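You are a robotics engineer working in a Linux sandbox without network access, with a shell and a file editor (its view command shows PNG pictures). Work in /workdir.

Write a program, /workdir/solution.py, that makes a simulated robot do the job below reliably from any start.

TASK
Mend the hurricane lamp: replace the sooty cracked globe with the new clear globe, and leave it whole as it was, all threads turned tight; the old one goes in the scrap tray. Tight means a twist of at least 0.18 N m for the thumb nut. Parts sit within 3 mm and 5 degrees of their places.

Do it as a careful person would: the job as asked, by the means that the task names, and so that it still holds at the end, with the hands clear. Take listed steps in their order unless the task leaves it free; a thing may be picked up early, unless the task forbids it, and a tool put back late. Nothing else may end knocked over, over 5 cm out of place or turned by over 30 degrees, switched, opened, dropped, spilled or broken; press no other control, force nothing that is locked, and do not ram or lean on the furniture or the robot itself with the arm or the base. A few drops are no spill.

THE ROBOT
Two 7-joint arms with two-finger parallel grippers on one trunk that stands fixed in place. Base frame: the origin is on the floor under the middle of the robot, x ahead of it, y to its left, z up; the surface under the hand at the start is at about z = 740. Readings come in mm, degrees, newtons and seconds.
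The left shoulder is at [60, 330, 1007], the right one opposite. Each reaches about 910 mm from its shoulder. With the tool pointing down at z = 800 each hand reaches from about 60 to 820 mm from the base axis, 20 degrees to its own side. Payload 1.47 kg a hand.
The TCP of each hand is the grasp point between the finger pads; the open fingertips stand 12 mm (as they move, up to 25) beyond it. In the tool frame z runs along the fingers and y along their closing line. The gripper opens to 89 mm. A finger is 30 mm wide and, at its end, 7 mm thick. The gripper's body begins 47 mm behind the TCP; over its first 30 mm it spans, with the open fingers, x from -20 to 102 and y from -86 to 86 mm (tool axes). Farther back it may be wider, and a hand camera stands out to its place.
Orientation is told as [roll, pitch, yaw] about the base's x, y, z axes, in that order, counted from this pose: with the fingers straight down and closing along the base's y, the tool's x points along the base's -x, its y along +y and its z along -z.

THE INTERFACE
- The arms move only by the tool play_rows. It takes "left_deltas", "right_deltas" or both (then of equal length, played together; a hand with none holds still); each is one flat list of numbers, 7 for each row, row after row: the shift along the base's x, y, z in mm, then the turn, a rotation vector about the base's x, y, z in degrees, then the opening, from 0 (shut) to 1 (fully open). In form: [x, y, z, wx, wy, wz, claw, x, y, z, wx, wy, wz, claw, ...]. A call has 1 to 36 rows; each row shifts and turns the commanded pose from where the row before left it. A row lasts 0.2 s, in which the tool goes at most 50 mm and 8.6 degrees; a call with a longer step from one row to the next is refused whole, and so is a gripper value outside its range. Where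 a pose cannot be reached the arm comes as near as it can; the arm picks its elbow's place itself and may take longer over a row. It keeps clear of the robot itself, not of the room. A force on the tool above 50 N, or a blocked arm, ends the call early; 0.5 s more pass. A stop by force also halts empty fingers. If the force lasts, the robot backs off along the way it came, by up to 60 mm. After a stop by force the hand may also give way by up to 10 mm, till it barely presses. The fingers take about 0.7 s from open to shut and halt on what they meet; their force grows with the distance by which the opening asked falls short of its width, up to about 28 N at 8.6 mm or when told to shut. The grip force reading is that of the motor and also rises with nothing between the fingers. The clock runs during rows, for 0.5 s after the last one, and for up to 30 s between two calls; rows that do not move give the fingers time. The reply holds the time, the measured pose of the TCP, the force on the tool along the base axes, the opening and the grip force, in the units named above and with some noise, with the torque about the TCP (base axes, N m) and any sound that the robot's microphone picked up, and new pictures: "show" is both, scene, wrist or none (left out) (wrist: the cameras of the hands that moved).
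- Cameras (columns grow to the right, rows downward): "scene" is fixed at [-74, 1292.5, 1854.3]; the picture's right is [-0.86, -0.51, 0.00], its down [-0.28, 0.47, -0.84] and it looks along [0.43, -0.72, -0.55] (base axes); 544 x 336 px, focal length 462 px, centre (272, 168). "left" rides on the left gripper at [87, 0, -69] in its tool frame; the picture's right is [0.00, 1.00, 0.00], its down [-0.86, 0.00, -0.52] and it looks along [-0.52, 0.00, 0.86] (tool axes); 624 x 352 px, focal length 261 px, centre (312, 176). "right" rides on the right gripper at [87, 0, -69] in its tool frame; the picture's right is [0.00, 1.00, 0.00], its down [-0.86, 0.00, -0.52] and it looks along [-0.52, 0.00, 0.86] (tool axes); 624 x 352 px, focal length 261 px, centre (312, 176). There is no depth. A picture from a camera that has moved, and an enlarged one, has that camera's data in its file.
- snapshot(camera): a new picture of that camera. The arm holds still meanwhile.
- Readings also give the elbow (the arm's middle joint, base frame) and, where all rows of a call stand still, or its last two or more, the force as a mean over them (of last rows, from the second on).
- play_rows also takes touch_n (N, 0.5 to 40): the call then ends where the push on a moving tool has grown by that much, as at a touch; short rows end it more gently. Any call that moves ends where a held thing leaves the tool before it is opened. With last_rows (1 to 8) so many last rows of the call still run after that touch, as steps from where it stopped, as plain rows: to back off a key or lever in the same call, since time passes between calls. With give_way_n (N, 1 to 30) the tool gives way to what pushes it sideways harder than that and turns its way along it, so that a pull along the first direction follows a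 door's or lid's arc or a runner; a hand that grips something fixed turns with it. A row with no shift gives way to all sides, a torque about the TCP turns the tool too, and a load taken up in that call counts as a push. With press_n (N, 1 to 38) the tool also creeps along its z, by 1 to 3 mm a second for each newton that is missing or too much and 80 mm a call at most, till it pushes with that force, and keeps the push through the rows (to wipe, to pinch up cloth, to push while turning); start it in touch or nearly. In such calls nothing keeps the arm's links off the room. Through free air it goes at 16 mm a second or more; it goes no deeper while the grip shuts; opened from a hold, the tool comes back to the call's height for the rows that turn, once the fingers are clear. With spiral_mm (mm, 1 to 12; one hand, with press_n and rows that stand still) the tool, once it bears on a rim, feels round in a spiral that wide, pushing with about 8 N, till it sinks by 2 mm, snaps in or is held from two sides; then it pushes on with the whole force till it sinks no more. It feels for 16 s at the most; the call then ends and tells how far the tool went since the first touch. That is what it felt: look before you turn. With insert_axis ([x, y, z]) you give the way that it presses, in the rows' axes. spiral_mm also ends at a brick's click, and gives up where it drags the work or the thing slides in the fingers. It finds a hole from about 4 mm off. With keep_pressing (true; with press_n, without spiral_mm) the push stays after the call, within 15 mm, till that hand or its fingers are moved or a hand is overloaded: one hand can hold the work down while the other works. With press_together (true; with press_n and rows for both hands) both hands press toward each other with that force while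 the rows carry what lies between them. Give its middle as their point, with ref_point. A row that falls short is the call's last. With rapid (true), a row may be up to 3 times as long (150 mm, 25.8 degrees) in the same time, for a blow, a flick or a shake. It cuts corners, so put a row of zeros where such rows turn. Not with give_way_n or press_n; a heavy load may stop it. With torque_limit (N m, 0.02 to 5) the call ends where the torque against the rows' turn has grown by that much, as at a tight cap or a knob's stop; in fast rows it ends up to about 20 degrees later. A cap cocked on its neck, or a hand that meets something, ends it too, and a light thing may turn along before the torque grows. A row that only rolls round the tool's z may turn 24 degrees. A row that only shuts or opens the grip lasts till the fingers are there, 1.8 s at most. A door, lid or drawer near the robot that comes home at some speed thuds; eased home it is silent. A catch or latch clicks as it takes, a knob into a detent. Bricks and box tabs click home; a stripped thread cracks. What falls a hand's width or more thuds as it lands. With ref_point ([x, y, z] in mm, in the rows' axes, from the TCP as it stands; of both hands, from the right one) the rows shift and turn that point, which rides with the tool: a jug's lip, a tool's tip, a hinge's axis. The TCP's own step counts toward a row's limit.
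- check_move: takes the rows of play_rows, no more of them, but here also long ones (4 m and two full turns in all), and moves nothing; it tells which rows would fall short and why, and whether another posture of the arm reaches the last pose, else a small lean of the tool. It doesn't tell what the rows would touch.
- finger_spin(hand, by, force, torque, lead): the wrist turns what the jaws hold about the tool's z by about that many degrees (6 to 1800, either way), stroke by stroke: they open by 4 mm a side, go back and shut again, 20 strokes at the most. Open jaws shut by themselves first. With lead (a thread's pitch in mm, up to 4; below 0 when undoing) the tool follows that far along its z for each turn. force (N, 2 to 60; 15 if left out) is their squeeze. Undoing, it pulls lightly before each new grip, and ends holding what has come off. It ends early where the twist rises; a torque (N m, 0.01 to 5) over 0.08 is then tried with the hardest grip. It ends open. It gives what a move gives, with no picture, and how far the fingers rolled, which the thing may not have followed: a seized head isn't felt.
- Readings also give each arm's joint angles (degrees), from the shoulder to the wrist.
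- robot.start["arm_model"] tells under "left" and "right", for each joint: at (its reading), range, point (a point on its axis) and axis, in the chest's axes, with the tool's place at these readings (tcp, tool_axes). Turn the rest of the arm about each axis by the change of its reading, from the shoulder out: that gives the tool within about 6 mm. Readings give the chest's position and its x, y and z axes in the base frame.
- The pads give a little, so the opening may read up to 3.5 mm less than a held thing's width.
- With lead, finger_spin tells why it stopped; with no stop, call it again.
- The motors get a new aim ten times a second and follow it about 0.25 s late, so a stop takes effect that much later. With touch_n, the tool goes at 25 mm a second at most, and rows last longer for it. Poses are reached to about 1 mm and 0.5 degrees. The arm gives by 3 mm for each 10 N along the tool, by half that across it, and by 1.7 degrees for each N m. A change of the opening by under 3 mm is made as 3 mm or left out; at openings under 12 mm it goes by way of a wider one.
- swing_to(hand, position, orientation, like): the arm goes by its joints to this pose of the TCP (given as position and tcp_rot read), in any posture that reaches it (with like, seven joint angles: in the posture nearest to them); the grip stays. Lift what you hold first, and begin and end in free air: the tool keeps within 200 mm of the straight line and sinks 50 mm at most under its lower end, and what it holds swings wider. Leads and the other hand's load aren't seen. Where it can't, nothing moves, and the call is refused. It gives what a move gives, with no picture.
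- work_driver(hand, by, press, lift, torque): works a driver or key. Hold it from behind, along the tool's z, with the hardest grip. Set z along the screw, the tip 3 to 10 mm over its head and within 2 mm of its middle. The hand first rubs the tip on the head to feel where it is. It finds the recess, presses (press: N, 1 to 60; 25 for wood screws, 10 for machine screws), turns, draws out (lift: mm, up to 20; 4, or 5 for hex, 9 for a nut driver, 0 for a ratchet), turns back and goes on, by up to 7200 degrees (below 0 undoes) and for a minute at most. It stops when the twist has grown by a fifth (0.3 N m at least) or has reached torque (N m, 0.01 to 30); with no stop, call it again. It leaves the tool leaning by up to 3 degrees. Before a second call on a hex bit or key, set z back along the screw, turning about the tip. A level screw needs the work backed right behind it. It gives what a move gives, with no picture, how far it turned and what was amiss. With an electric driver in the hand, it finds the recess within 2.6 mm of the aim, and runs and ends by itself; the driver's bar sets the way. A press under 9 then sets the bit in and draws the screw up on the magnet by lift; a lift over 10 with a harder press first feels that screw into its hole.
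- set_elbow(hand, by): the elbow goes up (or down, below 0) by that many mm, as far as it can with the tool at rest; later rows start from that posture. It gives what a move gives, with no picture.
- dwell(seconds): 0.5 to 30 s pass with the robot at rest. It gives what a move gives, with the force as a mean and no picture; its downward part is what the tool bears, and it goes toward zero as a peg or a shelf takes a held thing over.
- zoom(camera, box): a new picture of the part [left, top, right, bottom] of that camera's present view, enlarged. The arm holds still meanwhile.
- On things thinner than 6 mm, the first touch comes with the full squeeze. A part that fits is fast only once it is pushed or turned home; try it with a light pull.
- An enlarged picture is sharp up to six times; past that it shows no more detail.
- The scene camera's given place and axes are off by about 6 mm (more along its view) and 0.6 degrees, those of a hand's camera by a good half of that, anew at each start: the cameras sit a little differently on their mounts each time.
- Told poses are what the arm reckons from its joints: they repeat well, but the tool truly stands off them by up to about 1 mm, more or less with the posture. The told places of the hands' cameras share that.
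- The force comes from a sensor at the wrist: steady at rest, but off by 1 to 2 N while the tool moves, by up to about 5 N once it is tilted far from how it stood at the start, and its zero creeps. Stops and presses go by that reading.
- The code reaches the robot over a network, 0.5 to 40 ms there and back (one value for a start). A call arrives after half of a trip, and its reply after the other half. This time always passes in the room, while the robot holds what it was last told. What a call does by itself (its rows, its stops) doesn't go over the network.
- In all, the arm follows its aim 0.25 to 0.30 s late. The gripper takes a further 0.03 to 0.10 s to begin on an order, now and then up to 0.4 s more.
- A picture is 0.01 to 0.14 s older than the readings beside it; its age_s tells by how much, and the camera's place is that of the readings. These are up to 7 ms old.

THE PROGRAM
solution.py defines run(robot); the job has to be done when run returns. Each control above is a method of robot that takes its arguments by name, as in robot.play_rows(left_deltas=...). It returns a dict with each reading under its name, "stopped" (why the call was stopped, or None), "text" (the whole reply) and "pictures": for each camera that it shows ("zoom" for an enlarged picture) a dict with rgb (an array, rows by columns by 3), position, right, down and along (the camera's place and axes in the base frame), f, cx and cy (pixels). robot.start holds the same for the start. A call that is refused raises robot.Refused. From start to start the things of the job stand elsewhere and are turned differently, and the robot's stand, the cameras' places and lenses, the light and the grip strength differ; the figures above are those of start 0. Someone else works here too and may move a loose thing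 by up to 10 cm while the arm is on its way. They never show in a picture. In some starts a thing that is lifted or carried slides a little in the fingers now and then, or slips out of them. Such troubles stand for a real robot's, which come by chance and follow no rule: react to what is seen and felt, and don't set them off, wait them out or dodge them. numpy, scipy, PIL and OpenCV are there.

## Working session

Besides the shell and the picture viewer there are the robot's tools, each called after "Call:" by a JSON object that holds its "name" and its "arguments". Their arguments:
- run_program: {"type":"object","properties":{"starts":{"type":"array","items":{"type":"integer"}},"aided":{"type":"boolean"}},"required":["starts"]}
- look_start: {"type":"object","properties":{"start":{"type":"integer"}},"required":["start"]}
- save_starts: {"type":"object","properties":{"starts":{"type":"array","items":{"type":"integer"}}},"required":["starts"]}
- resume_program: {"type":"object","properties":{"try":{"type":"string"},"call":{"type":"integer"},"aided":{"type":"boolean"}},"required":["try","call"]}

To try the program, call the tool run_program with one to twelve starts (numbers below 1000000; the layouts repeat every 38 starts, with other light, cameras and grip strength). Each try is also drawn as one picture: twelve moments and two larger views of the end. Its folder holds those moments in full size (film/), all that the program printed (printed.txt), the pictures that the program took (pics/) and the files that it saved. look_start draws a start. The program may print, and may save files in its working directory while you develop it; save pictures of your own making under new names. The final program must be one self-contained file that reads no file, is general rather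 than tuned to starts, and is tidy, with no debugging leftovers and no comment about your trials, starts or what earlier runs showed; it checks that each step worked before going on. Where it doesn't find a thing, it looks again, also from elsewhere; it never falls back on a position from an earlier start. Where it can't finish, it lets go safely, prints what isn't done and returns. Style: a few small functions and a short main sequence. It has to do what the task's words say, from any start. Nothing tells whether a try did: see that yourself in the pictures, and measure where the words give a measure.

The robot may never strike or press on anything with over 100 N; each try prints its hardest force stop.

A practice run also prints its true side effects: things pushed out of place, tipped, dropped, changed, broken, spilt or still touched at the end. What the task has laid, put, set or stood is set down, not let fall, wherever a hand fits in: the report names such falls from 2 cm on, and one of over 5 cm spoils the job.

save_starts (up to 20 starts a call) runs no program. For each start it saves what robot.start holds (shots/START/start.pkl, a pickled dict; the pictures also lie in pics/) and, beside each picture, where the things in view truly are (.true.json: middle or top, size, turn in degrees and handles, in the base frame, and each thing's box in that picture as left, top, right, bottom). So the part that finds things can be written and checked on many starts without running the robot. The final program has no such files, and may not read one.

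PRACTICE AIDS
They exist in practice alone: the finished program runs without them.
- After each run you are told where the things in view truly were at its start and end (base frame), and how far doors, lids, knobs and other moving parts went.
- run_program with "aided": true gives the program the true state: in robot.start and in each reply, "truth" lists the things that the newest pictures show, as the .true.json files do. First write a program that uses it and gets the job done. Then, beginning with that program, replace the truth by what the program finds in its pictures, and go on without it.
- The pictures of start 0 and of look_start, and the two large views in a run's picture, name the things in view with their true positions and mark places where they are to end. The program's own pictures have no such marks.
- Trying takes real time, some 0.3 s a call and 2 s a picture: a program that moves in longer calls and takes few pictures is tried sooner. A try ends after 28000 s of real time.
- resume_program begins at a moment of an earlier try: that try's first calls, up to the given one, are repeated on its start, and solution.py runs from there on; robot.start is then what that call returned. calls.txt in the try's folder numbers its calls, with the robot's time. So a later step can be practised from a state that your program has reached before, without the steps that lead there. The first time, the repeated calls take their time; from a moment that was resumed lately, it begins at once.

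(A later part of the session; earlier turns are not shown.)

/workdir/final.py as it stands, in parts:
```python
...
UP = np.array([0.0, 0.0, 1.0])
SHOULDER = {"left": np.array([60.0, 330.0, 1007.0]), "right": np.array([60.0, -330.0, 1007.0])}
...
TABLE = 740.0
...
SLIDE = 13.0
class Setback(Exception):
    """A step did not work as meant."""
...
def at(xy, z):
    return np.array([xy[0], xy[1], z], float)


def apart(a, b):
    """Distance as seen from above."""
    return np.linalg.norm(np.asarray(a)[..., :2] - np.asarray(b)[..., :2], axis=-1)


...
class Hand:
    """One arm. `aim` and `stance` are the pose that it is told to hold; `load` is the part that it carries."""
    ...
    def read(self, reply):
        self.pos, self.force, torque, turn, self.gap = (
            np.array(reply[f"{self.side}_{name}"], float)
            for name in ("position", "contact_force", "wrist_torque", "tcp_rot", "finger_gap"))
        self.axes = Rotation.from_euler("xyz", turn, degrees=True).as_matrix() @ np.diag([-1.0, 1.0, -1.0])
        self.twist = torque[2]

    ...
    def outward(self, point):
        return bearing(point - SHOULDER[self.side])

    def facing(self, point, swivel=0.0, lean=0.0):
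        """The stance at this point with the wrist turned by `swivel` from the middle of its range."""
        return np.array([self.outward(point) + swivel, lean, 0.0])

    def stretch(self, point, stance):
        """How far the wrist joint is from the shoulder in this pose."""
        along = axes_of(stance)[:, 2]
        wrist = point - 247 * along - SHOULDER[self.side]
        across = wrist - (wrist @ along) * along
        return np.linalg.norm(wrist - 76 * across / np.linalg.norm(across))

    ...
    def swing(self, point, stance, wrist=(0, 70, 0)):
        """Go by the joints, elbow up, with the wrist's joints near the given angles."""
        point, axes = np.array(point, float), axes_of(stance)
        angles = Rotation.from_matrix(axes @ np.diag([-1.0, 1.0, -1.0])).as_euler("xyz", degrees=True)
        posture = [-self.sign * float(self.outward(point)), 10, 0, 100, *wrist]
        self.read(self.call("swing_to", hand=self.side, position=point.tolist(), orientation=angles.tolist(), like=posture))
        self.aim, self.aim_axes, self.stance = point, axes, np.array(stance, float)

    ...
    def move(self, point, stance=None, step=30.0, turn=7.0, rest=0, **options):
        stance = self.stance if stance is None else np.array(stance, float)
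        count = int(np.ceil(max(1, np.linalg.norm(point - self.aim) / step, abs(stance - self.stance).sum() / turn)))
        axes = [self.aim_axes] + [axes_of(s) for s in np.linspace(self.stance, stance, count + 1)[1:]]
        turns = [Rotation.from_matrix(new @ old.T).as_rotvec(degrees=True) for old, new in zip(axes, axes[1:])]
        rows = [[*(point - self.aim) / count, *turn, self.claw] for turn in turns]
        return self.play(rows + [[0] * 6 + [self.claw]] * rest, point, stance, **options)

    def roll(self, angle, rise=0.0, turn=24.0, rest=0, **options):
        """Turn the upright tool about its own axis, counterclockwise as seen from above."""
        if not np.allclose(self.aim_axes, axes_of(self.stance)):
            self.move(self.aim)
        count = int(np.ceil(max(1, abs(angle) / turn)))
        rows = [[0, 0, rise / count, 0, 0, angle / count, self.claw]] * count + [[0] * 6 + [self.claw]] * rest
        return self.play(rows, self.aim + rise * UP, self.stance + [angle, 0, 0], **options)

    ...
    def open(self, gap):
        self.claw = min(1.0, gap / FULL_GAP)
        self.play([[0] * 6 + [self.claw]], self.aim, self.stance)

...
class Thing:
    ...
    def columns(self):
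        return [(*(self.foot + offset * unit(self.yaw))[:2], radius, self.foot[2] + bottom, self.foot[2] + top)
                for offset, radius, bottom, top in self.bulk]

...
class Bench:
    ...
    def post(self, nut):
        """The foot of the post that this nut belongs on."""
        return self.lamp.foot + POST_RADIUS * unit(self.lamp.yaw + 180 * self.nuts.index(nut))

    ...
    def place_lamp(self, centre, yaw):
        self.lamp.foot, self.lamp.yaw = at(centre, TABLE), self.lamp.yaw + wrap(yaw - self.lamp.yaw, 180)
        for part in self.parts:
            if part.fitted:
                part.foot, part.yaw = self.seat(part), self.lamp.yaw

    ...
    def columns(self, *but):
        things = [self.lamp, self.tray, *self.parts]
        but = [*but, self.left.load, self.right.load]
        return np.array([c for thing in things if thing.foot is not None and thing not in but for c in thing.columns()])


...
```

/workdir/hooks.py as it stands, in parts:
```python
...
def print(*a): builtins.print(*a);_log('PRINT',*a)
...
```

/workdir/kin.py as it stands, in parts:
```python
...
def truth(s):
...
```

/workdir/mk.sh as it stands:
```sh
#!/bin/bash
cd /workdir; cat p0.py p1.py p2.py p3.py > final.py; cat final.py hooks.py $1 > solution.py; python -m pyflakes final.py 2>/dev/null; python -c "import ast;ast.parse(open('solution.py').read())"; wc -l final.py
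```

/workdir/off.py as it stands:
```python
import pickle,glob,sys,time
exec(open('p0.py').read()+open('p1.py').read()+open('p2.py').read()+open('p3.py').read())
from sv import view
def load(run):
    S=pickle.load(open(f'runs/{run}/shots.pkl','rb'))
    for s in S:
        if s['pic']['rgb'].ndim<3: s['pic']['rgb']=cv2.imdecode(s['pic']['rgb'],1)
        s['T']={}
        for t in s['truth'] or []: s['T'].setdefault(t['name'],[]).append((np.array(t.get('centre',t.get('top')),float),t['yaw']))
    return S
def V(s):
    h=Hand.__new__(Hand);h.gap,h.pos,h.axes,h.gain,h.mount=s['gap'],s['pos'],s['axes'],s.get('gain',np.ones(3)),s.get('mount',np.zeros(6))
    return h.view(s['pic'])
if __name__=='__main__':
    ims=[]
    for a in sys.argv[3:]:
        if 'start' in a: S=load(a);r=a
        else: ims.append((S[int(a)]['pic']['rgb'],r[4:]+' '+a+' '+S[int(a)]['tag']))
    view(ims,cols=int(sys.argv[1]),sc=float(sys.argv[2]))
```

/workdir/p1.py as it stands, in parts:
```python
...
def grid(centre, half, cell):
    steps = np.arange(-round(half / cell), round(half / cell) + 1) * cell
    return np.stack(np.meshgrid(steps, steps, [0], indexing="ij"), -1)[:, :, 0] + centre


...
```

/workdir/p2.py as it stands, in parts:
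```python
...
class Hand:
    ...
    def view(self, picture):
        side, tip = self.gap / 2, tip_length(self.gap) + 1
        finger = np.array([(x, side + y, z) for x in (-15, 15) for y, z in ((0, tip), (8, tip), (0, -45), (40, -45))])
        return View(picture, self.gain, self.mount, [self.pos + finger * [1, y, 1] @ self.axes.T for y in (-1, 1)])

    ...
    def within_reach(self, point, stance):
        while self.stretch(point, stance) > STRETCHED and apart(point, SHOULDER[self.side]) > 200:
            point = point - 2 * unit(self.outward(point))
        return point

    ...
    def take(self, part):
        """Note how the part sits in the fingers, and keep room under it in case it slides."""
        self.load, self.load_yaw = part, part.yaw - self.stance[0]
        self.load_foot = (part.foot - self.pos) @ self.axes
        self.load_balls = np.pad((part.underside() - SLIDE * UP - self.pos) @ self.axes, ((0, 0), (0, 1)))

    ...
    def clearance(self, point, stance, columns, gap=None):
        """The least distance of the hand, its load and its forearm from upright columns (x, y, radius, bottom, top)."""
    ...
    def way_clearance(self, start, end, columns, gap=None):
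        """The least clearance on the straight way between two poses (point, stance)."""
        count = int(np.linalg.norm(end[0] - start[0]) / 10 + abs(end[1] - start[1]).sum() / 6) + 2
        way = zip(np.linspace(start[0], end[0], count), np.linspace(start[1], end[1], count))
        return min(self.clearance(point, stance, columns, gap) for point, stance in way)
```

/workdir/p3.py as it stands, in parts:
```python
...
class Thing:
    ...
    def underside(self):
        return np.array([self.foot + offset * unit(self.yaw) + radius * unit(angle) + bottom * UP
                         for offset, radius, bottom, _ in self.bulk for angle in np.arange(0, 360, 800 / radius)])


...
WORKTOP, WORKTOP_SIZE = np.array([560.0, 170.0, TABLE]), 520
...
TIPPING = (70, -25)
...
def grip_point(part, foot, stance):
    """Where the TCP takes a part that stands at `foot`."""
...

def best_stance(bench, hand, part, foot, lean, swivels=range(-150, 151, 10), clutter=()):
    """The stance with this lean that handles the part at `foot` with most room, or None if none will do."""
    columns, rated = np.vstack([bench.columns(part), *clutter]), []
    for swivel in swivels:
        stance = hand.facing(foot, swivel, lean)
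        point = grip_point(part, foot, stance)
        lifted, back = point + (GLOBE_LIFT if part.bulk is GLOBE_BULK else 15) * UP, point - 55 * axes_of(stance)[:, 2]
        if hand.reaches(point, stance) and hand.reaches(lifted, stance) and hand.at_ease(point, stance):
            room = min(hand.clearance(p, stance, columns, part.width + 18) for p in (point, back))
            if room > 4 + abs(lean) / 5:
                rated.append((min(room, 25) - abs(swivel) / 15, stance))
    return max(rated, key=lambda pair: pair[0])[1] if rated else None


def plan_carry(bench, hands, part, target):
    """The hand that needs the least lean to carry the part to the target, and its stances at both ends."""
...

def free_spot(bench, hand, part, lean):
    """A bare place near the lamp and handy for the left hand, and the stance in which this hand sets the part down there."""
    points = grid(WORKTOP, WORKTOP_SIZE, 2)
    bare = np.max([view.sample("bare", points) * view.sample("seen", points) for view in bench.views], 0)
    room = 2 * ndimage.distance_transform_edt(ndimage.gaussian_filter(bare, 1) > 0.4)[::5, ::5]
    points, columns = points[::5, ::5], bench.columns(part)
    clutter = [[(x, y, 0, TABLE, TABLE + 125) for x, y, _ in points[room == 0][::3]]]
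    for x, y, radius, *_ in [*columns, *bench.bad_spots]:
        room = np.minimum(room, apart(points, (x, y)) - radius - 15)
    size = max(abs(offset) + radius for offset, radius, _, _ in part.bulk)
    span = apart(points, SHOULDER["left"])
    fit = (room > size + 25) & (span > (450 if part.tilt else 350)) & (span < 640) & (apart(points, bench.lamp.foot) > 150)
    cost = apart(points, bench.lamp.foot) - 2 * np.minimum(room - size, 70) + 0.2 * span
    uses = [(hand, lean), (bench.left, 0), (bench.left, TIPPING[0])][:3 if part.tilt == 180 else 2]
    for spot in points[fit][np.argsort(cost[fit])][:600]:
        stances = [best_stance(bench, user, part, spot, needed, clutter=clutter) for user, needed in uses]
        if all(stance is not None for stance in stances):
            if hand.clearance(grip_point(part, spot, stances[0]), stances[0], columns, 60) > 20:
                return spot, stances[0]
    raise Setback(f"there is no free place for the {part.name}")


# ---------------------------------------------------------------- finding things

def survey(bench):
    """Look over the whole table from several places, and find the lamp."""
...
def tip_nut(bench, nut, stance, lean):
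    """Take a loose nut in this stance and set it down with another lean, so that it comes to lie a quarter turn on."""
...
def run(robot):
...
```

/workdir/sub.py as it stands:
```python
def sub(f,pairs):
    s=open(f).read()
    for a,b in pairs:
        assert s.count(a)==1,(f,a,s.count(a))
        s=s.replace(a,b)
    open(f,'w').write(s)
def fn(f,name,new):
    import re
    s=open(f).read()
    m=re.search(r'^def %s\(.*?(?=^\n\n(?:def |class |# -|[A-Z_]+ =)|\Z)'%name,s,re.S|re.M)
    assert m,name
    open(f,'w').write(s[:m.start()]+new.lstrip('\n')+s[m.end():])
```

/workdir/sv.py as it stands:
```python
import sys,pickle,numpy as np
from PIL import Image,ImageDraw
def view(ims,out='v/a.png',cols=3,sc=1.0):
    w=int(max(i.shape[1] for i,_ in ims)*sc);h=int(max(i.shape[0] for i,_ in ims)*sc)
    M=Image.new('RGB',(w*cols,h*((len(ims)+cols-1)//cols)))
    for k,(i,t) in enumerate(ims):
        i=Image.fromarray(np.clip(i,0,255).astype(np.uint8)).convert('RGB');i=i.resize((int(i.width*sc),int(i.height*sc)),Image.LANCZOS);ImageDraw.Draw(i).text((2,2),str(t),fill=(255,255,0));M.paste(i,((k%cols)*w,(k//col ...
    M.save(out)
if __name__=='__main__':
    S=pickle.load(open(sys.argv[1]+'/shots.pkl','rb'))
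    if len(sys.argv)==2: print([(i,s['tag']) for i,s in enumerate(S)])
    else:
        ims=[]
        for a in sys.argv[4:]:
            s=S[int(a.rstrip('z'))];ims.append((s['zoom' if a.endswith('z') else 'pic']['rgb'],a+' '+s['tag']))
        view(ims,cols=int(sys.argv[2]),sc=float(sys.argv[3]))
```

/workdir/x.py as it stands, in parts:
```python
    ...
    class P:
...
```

```bash
cd /workdir; ./mk.sh; cat > mock.py <<'E'
import sys,pickle,traceback
from multiprocessing import Pool
from kin import truth
SRC=open('final.py').read()
def go(job):
    s,seed=job
    G={};exec(SRC,G);np=G['np'];at=G['at'];apart=G['apart'];Hand=G['Hand'];UP=G['UP'];Setback=G['Setback']
    rng=np.random.default_rng(seed*100+s);notes=[]
    class R: start=pickle.load(open(f'shots/{s}/start.pkl','rb'))
    t=truth(s);L,ly=t['lamp tank'];N=t['clear globe'][0];TR=t['scrap tray'][0];L,N,TR=(at(p,740) for p in(L,N,TR))
    edge=min(TR[1]-90,N[1]-60,-200);far=max(TR[0]+90,L[0]+120,N[0]+60)
    def ok(L,N,TR): return apart(L,N)>135 and apart(L,TR)>165 and apart(N,TR)>125 and L[0]>360 and N[0]>330 and TR[0]>360 and max(L[0]+70,N[0]+40,TR[0]+70)<far+30 and min(L[1]-70,N[1]-40,TR[1]-70)>edge-10 and L[1]<fy-80
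    fy=max(400,L[1]+200)
    what=''
    if seed:
        for _ in range(500):
            k=rng.integers(3);d=G['unit'](rng.uniform(0,360))*rng.uniform(50,100);P=[L,N,TR];P[k]=P[k]+d
            if ok(*P):
                L,N,TR=P;what='LNT'[k]
                if k==0: ly+=rng.uniform(-60,60)
                break
    def play(self,rows,point,stance,**k):
        st=self.stretch(point,stance)
        if not 235<st<655: notes.append('reach %s %d %s'%(self.side,st,where[-1]))
        sw=stance[0]-self.outward(point)
        if abs(sw)>172: notes.append('swivel %d %s'%(sw,where[-1]))
        self.aim=self.pos=np.array(point,float);self.stance=np.array(stance,float);self.axes=self.aim_axes=G['axes_of'](stance);self.gap=self.claw*88.8 if self.claw else self.gap
        return True
    Hand.play=play;Hand.swing=lambda self,p,s,wrist=None:play(self,[],np.array(p,float),np.array(s,float))
    class V:
        origin=np.zeros(3)
        def sample(self,layer,p):
            if layer!='bare': return np.ones(p.shape[:2],np.float32)
            return ((p[...,0]>290)&(p[...,0]<far+20)&(p[...,1]>edge)&((p[...,1]<fy)|(p[...,0]<470))&(apart(p,L)>70)&(apart(p,N)>40)&(apart(p,TR)>85)).astype(np.float32)
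    Hand.look=lambda self:V();Hand.zoom=lambda self,*a:V()
    def grasp(self,part): self.gap=part.width-1;self.claw=0
    Hand.grasp=grasp
    def lower(self,point,tries=3): self.move(point);return 0
    Hand.lower=lower
    def find(self,views,centre,half):
        yaw=b.crown.yaw if self is G['CROWN'] else b.lamp.yaw
        if self is G['NUT'] and any(n.tilt==90 and apart(n.foot,centre)<10 for n in b.nuts): return centre,yaw,0.5
        return np.array(centre,float),yaw,1.0
    G['Shape'].find=find;G['fit_circle']=lambda v,l,c,r,edge=1:(c,r);G['stud_tip']=lambda v,g:at(g,922)
    G['sight_crown']=lambda h:setattr(h.load,'yaw',h.stance[0]+h.load_yaw)
    G['holds_fast']=lambda h:where[-1]=='start_nut'
    def turn_nut(h,nut,angle,**k):
        h.roll(angle);nut.undone+=angle/360
        if nut.undone<0: nut.undone=0;h.twist=1;return False
        return True
    G['turn_nut']=turn_nut
    def regrip(bench,nut,sw,f=G['regrip']): f(bench,nut,sw);bench.left.gap=24
    G['regrip']=regrip
    b=G['Bench'](R);where=['start']
    G['park'](b,b.right);b.place_lamp(L,ly);b.new.foot=N;b.tray.foot=TR;b.views=[V()];b.left.swing((420,20,1200),(0,15,0))
    def calibrate(b):
        h,centre=b.left,b.lamp.foot;near=min((b.post(n) for n in b.nuts),key=lambda p:apart(p,G['SHOULDER']['left']));so=G['wrap'](b.lamp.yaw+90-h.outward(centre),180);h.open(40)
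        for p,hh,sw in[(centre,330,so),(centre,275,so),(near,275,125),(near,240,125),(near,240,0),(near,240,-125),(near,275,-125)]: G['travel'](b,h,at(p,740+hh),h.facing(p,sw))
    def drop(b):
        if not seed: return
        n=b.nuts[0];cols=b.columns(n)
        for _ in range(500):
            p=n.foot+G['unit'](rng.uniform(0,360))*rng.uniform(0,220)
            if min(apart(cols,p)-cols[:,2])>14 and p[0]>305 and p[0]<far and edge+15<p[1]<fy: n.foot=p;break
    steps=[(calibrate,),(G['loosen_nuts'],),*((G['remove_nut'],n) for n in b.nuts),(G['remove_crown'],),(G['scrap_old_globe'],),(G['fit_new_globe'],),(G['fit_crown'],),(drop,),*((G['start_nut'],n) for n in b.nuts),*((G['tighten_nut'],n) for n in b.nuts),(G['finish'],)]
    for f,*a in steps:
        where.append(f.__name__)
        try: f(b,*a)
        except Setback as e:
            notes.append('FAIL %s: %s [%s]'%(f.__name__,e,'/'.join(x.name for x in traceback.extract_tb(e.__traceback__)[2:])));
            if f.__name__=='start_nut': notes.append('nut %s'%np.round(a[0].foot[:2]))
            break
    return s,seed,what,np.round(L[:2]),round(ly),np.round(N[:2]),np.round(TR[:2]),sorted(set(notes))
if __name__=='__main__':
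    seeds=eval(sys.argv[1]);lay=eval(sys.argv[2]) if len(sys.argv)>2 else range(38)
    import os;os.environ['OMP_NUM_THREADS']='1'
    res=Pool().map(go,[(s,k) for k in seeds for s in lay],1)
    bad=[r for r in res if r[-1]]
    for r in bad: print(*r)
    print(len(bad),'of',len(res),'with notes;',sum(any('FAIL' in n for n in r[-1]) for r in res),'fail')
E
nproc; time OMP_NUM_THREADS=1 OPENBLAS_NUM_THREADS=1 python mock.py '[0]' 2>&1 | tail -40 | cut -c1-250
```

```text
1217 final.py
2
Still running in the background as job /tmp/bash_jobs.1000/3520084e4328 (pid 5103).
```

```bash
cd /workdir; kill -- -$(cat /tmp/bash_jobs.1000/3520084e4328/pid); cat > t2.py <<'E'
import cProfile,pstats,mock
cProfile.run('print(mock.go((0,0)))','/tmp/p');pstats.Stats('/tmp/p').sort_stats('cumtime').print_stats(12)
E
OMP_NUM_THREADS=1 timeout 300 python t2.py | cut -c1-150 | grep -v '^$' | head -22
```

```text
(0, 0, '', array([490., 167.]), -62, array([505.,   8.]), array([722., -61.]), ['FAIL start_nut: there is no free place for the thumb nut [lay_nut_fla
Sun Dec 27 19:06:28 2026    /tmp/p
         11913182 function calls (11911218 primitive calls) in 187.378 seconds
   Ordered by: cumulative time
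   List reduced from 1074 to 12 due to restriction <12>
   ncalls  tottime  percall  cumtime  percall filename:lineno(function)
    164/1    0.025    0.000  187.378  187.378 {built-in method builtins.exec}
        1    0.000    0.000  187.378  187.378 <string>:1(<module>)
        1    0.001    0.001  187.377  187.377 /workdir/mock.py:5(go)
        4    0.029    0.007  186.118   46.529 <string>:580(free_spot)
     1223    0.528    0.000  186.037    0.152 <string>:557(best_stance)
        1    0.000    0.000  183.840  183.840 <string>:996(start_nut)
        1    0.000    0.000  183.840  183.840 <string>:976(lay_nut_flat)
        1    0.000    0.000  183.802  183.802 <string>:953(tip_nut)
34491/34479    0.133    0.000  175.135    0.005 {built-in method builtins.min}
    48603   41.917    0.001  174.892    0.004 <string>:420(clearance)
    67896    0.168    0.000  174.515    0.003 <string>:565(<genexpr>)
    48922   39.133    0.001  115.013    0.002 <string>:54(apart)
```

```bash
cd /workdir; python - <<'E'
from sub import *
fn('p3.py','free_spot','''
def free_spot(bench, hand, part, lean):
    """A bare place near the lamp and handy for the left hand, and the stance in which this hand sets the part down there.

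    Whatever else the survey shows on the table is taken to be tall, unless that leaves no place.
    """
    points = grid(WORKTOP, WORKTOP_SIZE, 2)
    bare = np.max([view.sample("bare", points) * view.sample("seen", points) for view in bench.views], 0)
    free = 2 * ndimage.distance_transform_edt(ndimage.gaussian_filter(bare, 1) > 0.4)[::10, ::10]
    points, columns = points[::10, ::10], bench.columns(part)
    known = np.min([apart(points, (x, y)) - radius - 15 for x, y, radius, *_ in [*columns, *bench.bad_spots]], 0)
    clutter = points[(free == 0) & (ndimage.maximum_filter(free, 3) > 0) & (known > 15)]
    room = np.minimum(free, known) - max(abs(offset) + radius for offset, radius, _, _ in part.bulk)
    span, way = apart(points, SHOULDER["left"]), apart(points, bench.lamp.foot)
    fit = (room > 25) & (span > (450 if part.tilt else 350)) & (span < 660) & (way > 150)
    spots = points[fit][np.argsort((way - 2 * np.minimum(room, 70) + 0.2 * span)[fit])]
    uses = [(hand, lean), (bench.left, 0), (bench.left, TIPPING[0])][:3 if part.tilt == 180 else 2]
    for height, spot in product((125, 40), spots):
        others = [(x, y, 5, TABLE, TABLE + height) for x, y, _ in clutter[apart(clutter, spot) < 380]]
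        if all(best_stance(bench, user, part, spot, needed, others=others) is not None for user, needed in uses):
            stance = best_stance(bench, hand, part, spot, lean, others=others)
            if hand.clearance(grip_point(part, spot, stance), stance, columns, 60) > 20:
                return spot, stance
    raise Setback(f"there is no free place for the {part.name}")
''')
sub('p3.py',[('clutter=()):','others=()):'),('bench.columns(part), *clutter]','bench.columns(part), *others]')])
sub('mock.py',[("        if self is G['NUT'] and any(n.tilt==90 and apart(n.foot,centre)<10 for n in b.nuts): return centre,yaw,0.5\n",
"        if self is G['NUT'] and state['tilt']==90 and apart(b.nuts[0].foot,centre)<10: return centre,yaw,0.5\n        if self is G['NUT_ON_EDGE']: yaw=state['yaw']\n"),
("    class V:\n","    state={'tilt':0,'yaw':0}\n    def tip_nut(b,n,st,lean,f=G['tip_nut']): f(b,n,st,lean);state['tilt']-=90;state['yaw']=st[0]+180\n    G['tip_nut']=tip_nut\n    class V:\n"),
("            if layer!='bare'","            if layer=='light' and state['tilt']==180 and apart(p[0,0],b.nuts[0].foot)<12: return np.arange(100.)-40\n            if layer!='bare'"),
("n.foot=p;break","n.foot=p;state.update(tilt=rng.choice([0,90,180]),yaw=rng.uniform(0,360));notes.append('') if 0 else 0;break")])
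E
./mk.sh; time OMP_NUM_THREADS=1 OPENBLAS_NUM_THREADS=1 timeout 550 python mock.py '[0]' 2>&1 | tail -40 | cut -c1-250
```

```text
1220 final.py
2 0  [584. 201.] -71 [ 544. -197.] [522. -14.] ['FAIL remove_crown: there is no free place for the crown [put_aside/free_spot]']
3 0  [513. 157.] -129 [378. -26.] [ 603. -135.] ['FAIL remove_crown: there is no free place for the crown [put_aside/free_spot]']
6 0  [639. 107.] -137 [400.  -1.] [711. -95.] ['FAIL remove_crown: there is no free place for the crown [put_aside/free_spot]']
12 0  [583. 226.] -63 [445.  10.] [658. -18.] ['FAIL remove_crown: there is no free place for the crown [put_aside/free_spot]']
13 0  [573. 140.] -88 [514. -69.] [678. -47.] ['FAIL remove_crown: there is no free place for the crown [put_aside/free_spot]']
17 0  [704. 209.] -132 [492.  81.] [ 415. -109.] ['FAIL scrap_old_globe: there is no free way [travel]']
20 0  [627. 142.] -49 [505. -29.] [ 692. -123.] ['FAIL remove_crown: there is no free place for the crown [put_aside/free_spot]']
21 0  [576. 185.] -88 [450.   2.] [670.   8.] ['FAIL remove_crown: there is no free place for the crown [put_aside/free_spot]']
23 0  [658. 150.] -62 [494. -11.] [ 711. -110.] ['FAIL remove_crown: there is no free place for the crown [put_aside/free_spot]']
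24 0  [629. 234.] -95 [474. -10.] [795. -49.] ['FAIL remove_crown: there is no free place for the crown [put_aside/free_spot]']
29 0  [590. 159.] -114 [350. -17.] [656. -37.] ['FAIL remove_crown: there is no free place for the crown [put_aside/free_spot]']
30 0  [654. 287.] -96 [510.  26.] [731.  23.] ['FAIL remove_crown: there is no free place for the crown [put_aside/free_spot]']
35 0  [543. 189.] -53 [416. -38.] [658. -76.] ['FAIL remove_crown: there is no free place for the crown [put_aside/free_spot]']
13 of 38 with notes; 13 fail
real	0m27.286s
user	0m51.468s
sys	0m1.213s
```

```bash
cd /workdir; python - <<'E'
from sub import *
sub('p2.py',[('''        self.load_balls = np.pad((part.underside() - SLIDE * UP - self.pos) @ self.axes, ((0, 0), (0, 1)))''',
'''        underside = np.vstack([part.underside(), part.underside() - SLIDE * UP])
        self.load_balls = np.pad((underside - self.pos) @ self.axes, ((0, 0), (0, 1)))''')])
sub('p3.py',[('''    room = np.minimum(free, known) - max(abs(offset) + radius for offset, radius, _, _ in part.bulk)
''','''    room = np.minimum(free, known) - part.bulk[0][1]
'''),('''            if hand.clearance(grip_point(part, spot, stance), stance, columns, 60) > 20:''','''            if hand.clearance(grip_point(part, spot, stance), stance, np.vstack([columns, *others]), 60) > 20:''')])
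E
./mk.sh; export OMP_NUM_THREADS=1 OPENBLAS_NUM_THREADS=1; timeout 550 python mock.py '[0]' 2>&1 | tail -40 | cut -c1-250
cat > t2.py <<'E'
import mock,sys
mock.SRC=mock.SRC.replace('''        raise Setback("there is no free way")''','''        print(hand.side,np.round(here,1).tolist(),np.round(there,1).tolist(),np.round(margins,1),hand.stretch(*here),hand.stretch(*there))
        for height in np.arange(lowest, lowest + 300, 20):
            poses = [here, *((hand.within_reach(at(p, height), s), s) for p, s in (here, *upright, there)), there]
            print(round(height),[round(hand.way_clearance(a, b, columns),1) for a, b in zip(poses, poses[1:])],np.round(poses[1][0]),np.round(poses[-2][0]))
        raise Setback("there is no free way")''').replace('''def plan_carry(''','''def _pc(''').replace('''def free_spot(''','''def plan_carry(*a):
    r=_pc(*a);print('plan',a[2].name,r[0].side,r[1].round(),r[2].round());return r
def free_spot(''')
print(mock.go((int(sys.argv[1]),int(sys.argv[2]))))
E
python t2.py 17 0
```

```text
1221 final.py
13 0  [573. 140.] -88 [514. -69.] [678. -47.] ['FAIL scrap_old_globe: there is no free way [travel]']
17 0  [704. 209.] -132 [492.  81.] [ 415. -109.] ['FAIL scrap_old_globe: there is no free way [travel]']
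2 of 38 with notes; 2 fail
plan old globe left [9. 0. 0.] [-51.   0.   0.]
left [[716.5, 150.6, 982.0], [9.4, 0.0, 0.0]] [[415.0, -109.0, 904.0], [-51.0, 0.0, 0.0]] [8 9 8] 643.9955005602322 509.35494112328433
904 [np.float64(-9.0), np.float64(-9.0), np.float64(10.0)] [716. 151. 904.] [ 415. -109.  904.]
924 [np.float64(-3.1), np.float64(-3.1), np.float64(10.0)] [716. 151. 924.] [ 415. -109.  924.]
944 [np.float64(4.7), np.float64(-1.6), np.float64(10.0)] [716. 151. 944.] [ 415. -109.  944.]
964 [np.float64(12.9), np.float64(-1.6), np.float64(10.0)] [716. 151. 964.] [ 415. -109.  964.]
984 [np.float64(13.6), np.float64(-1.6), np.float64(10.0)] [716. 151. 984.] [ 415. -109.  984.]
1004 [np.float64(6.6), np.float64(-4.2), np.float64(10.0)] [ 709.  153. 1004.] [ 415. -109. 1004.]
1024 [np.float64(-0.5), np.float64(-4.8), np.float64(10.0)] [ 699.  155. 1024.] [ 415. -109. 1024.]
1044 [np.float64(-0.9), np.float64(-5.3), np.float64(10.0)] [ 691.  157. 1044.] [ 415. -109. 1044.]
1064 [np.float64(-2.1), np.float64(13.0), np.float64(10.0)] [ 682.  160. 1064.] [ 415. -109. 1064.]
1084 [np.float64(-2.1), np.float64(33.0), np.float64(10.0)] [ 670.  163. 1084.] [ 415. -109. 1084.]
1104 [np.float64(-2.6), np.float64(53.0), np.float64(10.0)] [ 659.  166. 1104.] [ 415. -109. 1104.]
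1124 [np.float64(-2.6), np.float64(73.0), np.float64(10.0)] [ 645.  170. 1124.] [ 415. -109. 1124.]
1144 [np.float64(-2.0), np.float64(93.0), np.float64(10.0)] [ 632.  174. 1144.] [ 415. -109. 1144.]
1164 [np.float64(-2.5), np.float64(113.5), np.float64(10.0)] [ 618.  177. 1164.] [ 415. -109. 1164.]
1184 [np.float64(-2.6), np.float64(135.9), np.float64(10.0)] [ 601.  182. 1184.] [ 412. -106. 1184.]
(17, 0, '', array([704., 209.]), -132, array([492.,  81.]), array([ 415., -109.]), ['FAIL scrap_old_globe: there is no free way [travel]'])
```

```bash
cd /workdir; python t2.py 13 0 | head -8 | cut -c1-200
```

```text
plan old globe right [52.  4.  0.] [25.  4.  0.]
plan old globe left [-50.   0.   0.] [-50.   0.   0.]
right [[612.4, 100.0, 982.0], [52.5, 4.0, 0.0]] [[677.6, -47.2, 904.0], [24.6, 4.0, 0.0]] [1.1 9.  8. ] 644.916089398012 602.2941578917705
904 [np.float64(-9.0), np.float64(-9.0), np.float64(10.0)] [612. 100. 904.] [678. -47. 904.]
924 [np.float64(-7.4), np.float64(-7.4), np.float64(10.0)] [612. 100. 924.] [678. -47. 924.]
944 [np.float64(2.5), np.float64(0.3), np.float64(10.0)] [612. 100. 944.] [678. -47. 944.]
964 [np.float64(3.1), np.float64(0.3), np.float64(10.0)] [612. 100. 964.] [678. -47. 964.]
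984 [np.float64(1.5), np.float64(-1.6), np.float64(10.0)] [611.  99. 984.] [678. -47. 984.]
```

```bash
cd /workdir; sed -n 218,228p runs/026_start57/log.txt | cut -c1-200; n=$(sed -n 218,228p runs/026_start57/log.txt | grep PIC | tail -1 | awk '{print $3}'); python off.py 2 1 026_start57 $n
```

```text
 395.9   plan_carry (L,R) old globe [671.0, -205.0, 744.0] -> (R,[40.4, 24.0, 0.0],[11.56, 24.0, 0.0])
 395.9   plan_carry (L) old globe [672.5, 191.25, 740.0] -> (L,[-12.76, 0.0, 0.0],[-12.76, 0.0, 0.0])
 395.9   > pinpoint L old globe [-12.76, 0.0, 0.0]
 420.2    PIC 30 call 253 snapshot tank[602,24,831,-125] clear[491,-184,795,86] crown[420,-30,776,135] nut[460,99,747,-135] nut[560,180,747,-81] sooty[676,190,795,-148] tray[676,-224,752,-93]
 420.2    find OLD_GLOBE [672.5, 191.25, 740.0] 12 -> ([675.0, 191.25, 740.0],0,0.747)
 420.2    PIC 31 call 254 zoom 
 420.2    fit_circle light [675.0, 191.25, 850.0] 25.7 -> ([675.39, 191.07, 850.0],25.7)
 426.4   > pinpoint R old globe [40.4, 24.0, 0.0]
 436.5    PIC 32 call 262 snapshot tank[602,24,831,-125] clear[491,-184,795,86] crown[420,-30,776,135] nut[460,99,747,-135] nut[560,180,747,-81] sooty[676,190,795,-148] tray[676,-224,752,-93]
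 436.5    find OLD_GLOBE [675.39, 191.07, 740.0] 12 -> ([676.64, 191.07, 740.0],0,0.236)
 436.5  PRINT scrap old globe: the old globe is not where it was
```

View /workdir/v/a.png

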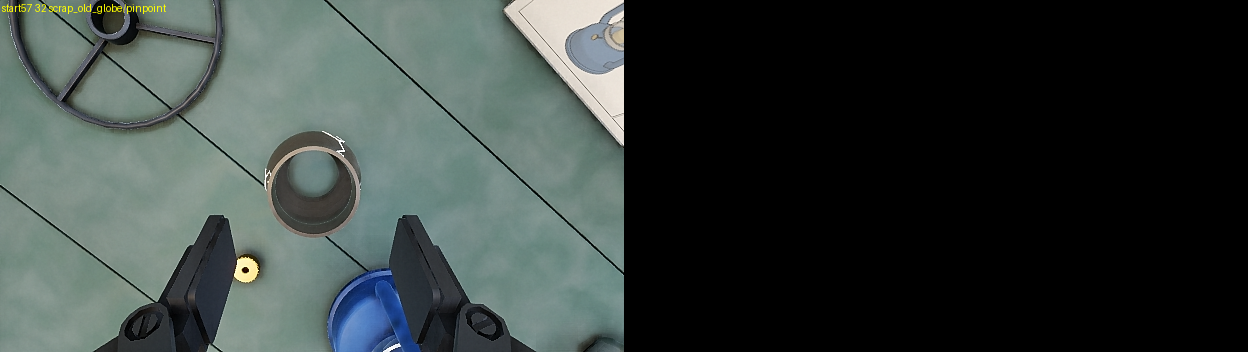

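```bash
cd /workdir && cat mk.sh && cat p0.py p1.py
```

```text
#!/bin/bash
cd /workdir; cat p0.py p1.py p2.py p3.py > final.py; cat final.py hooks.py $1 > solution.py; python -m pyflakes final.py 2>/dev/null; python -c "import ast;ast.parse(open('solution.py').read())"; wc -l final.py
"""Mend the hurricane lamp: nuts and crown off, old globe into the tray, new globe in, crown and nuts back on.

Lengths are in mm and angles in degrees, in the base frame unless a name says otherwise.
"""
from contextlib import suppress
from itertools import product

import cv2
import numpy as np
from scipy import ndimage
from scipy.optimize import least_squares
from scipy.spatial.transform import Rotation

UP = np.array([0.0, 0.0, 1.0])
SHOULDER = {"left": np.array([60.0, 330.0, 1007.0]), "right": np.array([60.0, -330.0, 1007.0])}
FOLDED, STRETCHED = 245.0, 645.0
FULL_GAP = 88.8

TABLE = 740.0
TABLE_COLOUR = np.array([100.0, 128.0, 126.0])
TRAY_FLOOR = TABLE + 4
GLOBE_SEAT = TABLE + 56
CROWN_SEAT = TABLE + 158
NUT_SEAT = TABLE + 171
STUD_TIP = TABLE + 182
POST_RADIUS = 68.0
GLOBE_HEIGHT = 110.0
NUT_HEIGHT, NUT_FLATS = 14.0, 24.0
THREAD_TURNS, PITCH = 6, 1.0
TIGHT = 0.18
SLIDE = 13.0


class Setback(Exception):
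    """A step did not work as meant."""


def wrap(angle, period=360.0):
    return (angle + period / 2) % period - period / 2


def unit(angle):
    return np.array([np.cos(np.radians(angle)), np.sin(np.radians(angle)), 0.0])


def bearing(v):
    return np.degrees(np.arctan2(v[1], v[0]))


def at(xy, z):
    return np.array([xy[0], xy[1], z], float)


def apart(a, b):
    """Distance as seen from above."""
    return np.linalg.norm(np.asarray(a)[..., :2] - np.asarray(b)[..., :2], axis=-1)


def ramp(value, low, high):
    return np.clip((value - low) / (high - low), 0, 1).astype(np.float32)


# ---------------------------------------------------------------- seeing

def white_balance(picture, otherwise):
    """Gains that give the table its usual green, if the picture shows enough of it."""
    rgb = picture["rgb"].reshape(-1, 3).astype(float)
    green = (rgb[:, 1] > 1.08 * rgb[:, 0]) & (rgb[:, 1] > 0.92 * rgb[:, 2]) & (rgb[:, 1] > 50)
    return TABLE_COLOUR / np.median(rgb[green], axis=0) if green.mean() > 0.2 else otherwise


class View:
    """A picture, split into layers of colour, with its camera. `screens` are clouds of points that block the sight."""

    def __init__(self, picture, gain, mount, screens=()):
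        self.told = picture["position"], np.column_stack([picture["right"], picture["down"], picture["along"]])
        self.f, self.middle = picture["f"], np.array([picture["cx"], picture["cy"]]) - 0.5
        self.remount(mount)
        raw = picture["rgb"].astype(np.float32)
        r, g, b = np.moveaxis(raw * gain.astype(np.float32), 2, 0)
        light = (r + g + b) / 3
        brass = ramp(raw[..., :2].min(2) - raw[..., 2], 5, 45)
        blue = ramp(b - g, 18, 42)
        green = ramp((g - r) / (g + 10), 0.08, 0.13) * (1 - blue)
        seen = np.ones_like(light)
        for points in screens:
            cv2.fillConvexPoly(seen, cv2.convexHull(self.pixel(points).astype(np.int32)), 0)
        self.layers = {
            "seen": seen, "light": light, "brass": brass, "blue": blue, "blue light": ramp(b, 0, 255),
            "gold": brass * ramp(r, 90, 170),
            "bare": green * ramp(light, 165, 150) * ramp(light, 65, 85),
            "white": ramp(light, 150, 175),
            "glass": green * ramp(light, 135, 150),
            "soot": (1 - green) * (1 - blue) * (1 - brass) * ramp(light, 135, 115),
        }

    def remount(self, mount):
        """Correct the told place of the camera by a shift and a turn along its own axes."""
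        position, frame = self.told
        self.origin = position + frame @ mount[:3]
        self.frame = frame @ Rotation.from_rotvec(mount[3:], degrees=True).as_matrix()

    def pixel(self, points):
        local = (points - self.origin) @ self.frame
        return self.middle + self.f * local[..., :2] / np.maximum(local[..., 2:], 1)

    def on_level(self, pixel, z):
        ray = self.frame @ [*(pixel - self.middle) / self.f, 1]
        return self.origin + ray * (z - self.origin[2]) / ray[2]

    def sample(self, layer, points):
        return cv2.remap(self.layers[layer], self.pixel(points).astype(np.float32), None, cv2.INTER_LINEAR)


def grid(centre, half, cell):
    steps = np.arange(-round(half / cell), round(half / cell) + 1) * cell
    return np.stack(np.meshgrid(steps, steps, [0], indexing="ij"), -1)[:, :, 0] + centre


def plan(views, layer, points):
    """What the views together show of a layer at these points; "ridge" stands for thin bright lines."""
    if layer == "ridge":
        cell = points[1, 0, 0] - points[0, 0, 0]
        maps = [view.sample("light", points) for view in views]
        maps = [ramp(ndimage.gaussian_filter(m, 0.8 / cell) - ndimage.gaussian_filter(m, 3.5 / cell), 0, 4) for m in maps]
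    else:
        maps = [view.sample(layer, points) for view in views]
    seen = [view.sample("seen", points) for view in views]
    return (sum(m * s for m, s in zip(maps, seen)) + 0.003) / (sum(seen) + 0.01)


def ring(inner, outer):
    return lambda u, v: (inner <= np.hypot(u, v)) & (np.hypot(u, v) < outer)


def square(inner, outer):
    return lambda u, v: (inner <= np.maximum(abs(u), abs(v))) & (np.maximum(abs(u), abs(v)) < outer)


def bars(along, across):
    """Four rectangles, mirrored about both axes."""
    return lambda u, v: (along[0] <= abs(u)) & (abs(u) < along[1]) & (across[0] <= abs(v)) & (abs(v) < across[1])


def patch(along, across):
    """Two rectangles, mirrored about the first axis."""
    return lambda u, v: (along[0] <= u) & (u < along[1]) & (across[0] <= abs(v)) & (abs(v) < across[1])


class Shape:
    """How a thing looks from above. Each part is (layer, height over its foot, outline, whether the layer is there)."""

    def __init__(self, size, cell, parts, yaws=(0,)):
        self.size, self.cell, self.parts, self.yaws = size, cell, parts, yaws

    def scores(self, views, centre, half):
        """The places round `centre`, how well the thing fits at each (0 to 1), and turned how."""
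        points, local = grid(centre, half + self.size, self.cell), grid(0, self.size, self.cell)
        maps = [plan(views, layer, points + height * UP) for layer, height, _, _ in self.parts]
        scores = np.ones((len(self.yaws), *points.shape[:2]), np.float32)
        for score, yaw in zip(scores, self.yaws):
            for layer_map, (_, _, outline, there) in zip(maps, self.parts):
                mask = outline(local @ unit(yaw), local @ unit(yaw + 90))
                share = cv2.filter2D(layer_map, -1, mask / mask.sum())
                score *= share if there else 1 - share
        return points, scores.max(0) * (apart(points, centre) <= half), np.take(self.yaws, scores.argmax(0))

    def find(self, views, centre, half):
        points, score, yaw = self.scores(views, centre, half)
        best = np.unravel_index(score.argmax(), score.shape)
        return points[best], float(yaw[best]), float(score[best])


TANK = Shape(90, 3, [("blue", 32, ring(44, 57), True), ("bare", 15, ring(72, 88), True)])
POSTS = Shape(74, 1.5, [("brass", 179, bars((66, 70), (0, 2)), True)], np.arange(0, 180, 1.5))
NUTS = Shape(82, 1.5, [("gold", 185, lambda u, v: ring(5, 12)(abs(u) - POST_RADIUS, v), True)], np.arange(0, 180, 1.5))
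NUT = Shape(20, 1, [("gold", 14, ring(5, 11), True), ("gold", 14, ring(15, 19), False)])
BRASS_BIT = Shape(28, 2, [("brass", 10, ring(0, 9), True), ("brass", 10, ring(20, 28), False)])
NUT_ON_EDGE = Shape(17, 0.5, [("brass", 12, patch((-3, 7), (0, 12)), True), ("brass", 12, patch((-7, -3), (0, 6)), True),
                              ("brass", 12, patch((-7, -4), (8, 13)), False), ("brass", 12, patch((8, 11), (0, 13)), False)],
                    np.arange(0, 360, 4))
CROWN = Shape(86, 2, [("blue", 13, bars((36, 80), (0, 10)), True), ("blue", 13, bars((45, 82), (13, 20)), False),
                      ("blue", 13, bars((82, 86), (0, 10)), False), ("blue", 47, ring(0, 21), True)], np.arange(0, 180, 3))
HOLE = Shape(8, 0.5, [("blue", 0, ring(4.6, 7), True), ("blue light", 0, ring(4.6, 7), True), ("blue light", 0, ring(0, 3.2), False)])
TRAY = Shape(110, 2, [("white", 4, square(0, 58), True), ("ridge", 25, square(66, 70), True),
                      ("white", 25, square(71, 78), False)], np.arange(0, 90, 3))
RIM = Shape(32, 1.25, [("ridge", 110, ring(24.5, 27), True), ("ridge", 110, ring(29, 32), False)])
NEW_GLOBE = Shape(32, 1.25, RIM.parts + [("glass", 45, ring(0, 32), True)])
OLD_GLOBE = Shape(32, 1.25, RIM.parts[:1] + [("soot", 45, ring(0, 32), True), ("soot", 110, ring(0, 23), True)])
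GALLERY = Shape(58, 1.25, [("ridge", 65, ring(31, 34), True), ("blue", 32, ring(46, 57), True)])


def fit_circle(view, layer, centre, radius, edge=1):
    """Centre and radius of a level circle: a bright line (edge 0), or where the layer ends (1) or begins (-1)."""
    ways = np.array([unit(angle) for angle in range(0, 360, 4)])
    model = np.column_stack([ways[:, :2], np.ones(len(ways))])
    radii = radius + np.arange(-2 - min(2.5, radius / 3), 2 + min(2.5, radius / 3), 0.1)
    for _ in range(2):
        points = centre + ways[:, None] * radii[:, None]
        profile = view.sample(layer, points)
        slope = edge * ndimage.gaussian_filter1d(profile, 3, order=1) if edge else ndimage.gaussian_filter1d(profile, 9, order=2)
        strength = -slope[:, 20:-20] * view.sample("seen", points)[:, 20:-20]
        found, peak = radii[20:-20][strength.argmax(1)], strength.max(1)
        clear = peak > 0.25 * np.percentile(peak, 75)
        fit = least_squares(lambda p: clear * (model @ p - found), [0, 0, radius], loss="cauchy", f_scale=0.2).x
        centre = centre + at(fit, 0)
    if np.mean(clear & (abs(model @ fit - found) < 0.6)) < 0.5:
        raise Setback("an outline is not clear in the picture")
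    return centre, fit[2]


def stud_tip(view, guess):
    """The top of the stud nearest to the guess: the end of its brass streak that points away from the camera."""
    points = grid(at(guess, STUD_TIP), 30, 0.2)
    labels, count = ndimage.label(view.sample("brass", points) > 0.5)
    away = bearing(guess - view.origin)
    tips = []
    for label in range(1, count + 1):
        streak = points[labels == label]
        along, across = streak @ unit(away), streak @ unit(away + 90)
        head = across[along > along.max() - 5]
        if 4.5 < np.ptp(head) < 7.5 and len(head) > 300:
            tips.append(at((along.max() - 2.1) * unit(away) + head.mean() * unit(away + 90), STUD_TIP))
    tip = min(tips, key=lambda t: apart(t, guess), default=None)
    if tip is None or apart(tip, guess) > 8:
        raise Setback("a stud is not in sight")
    return tip
```

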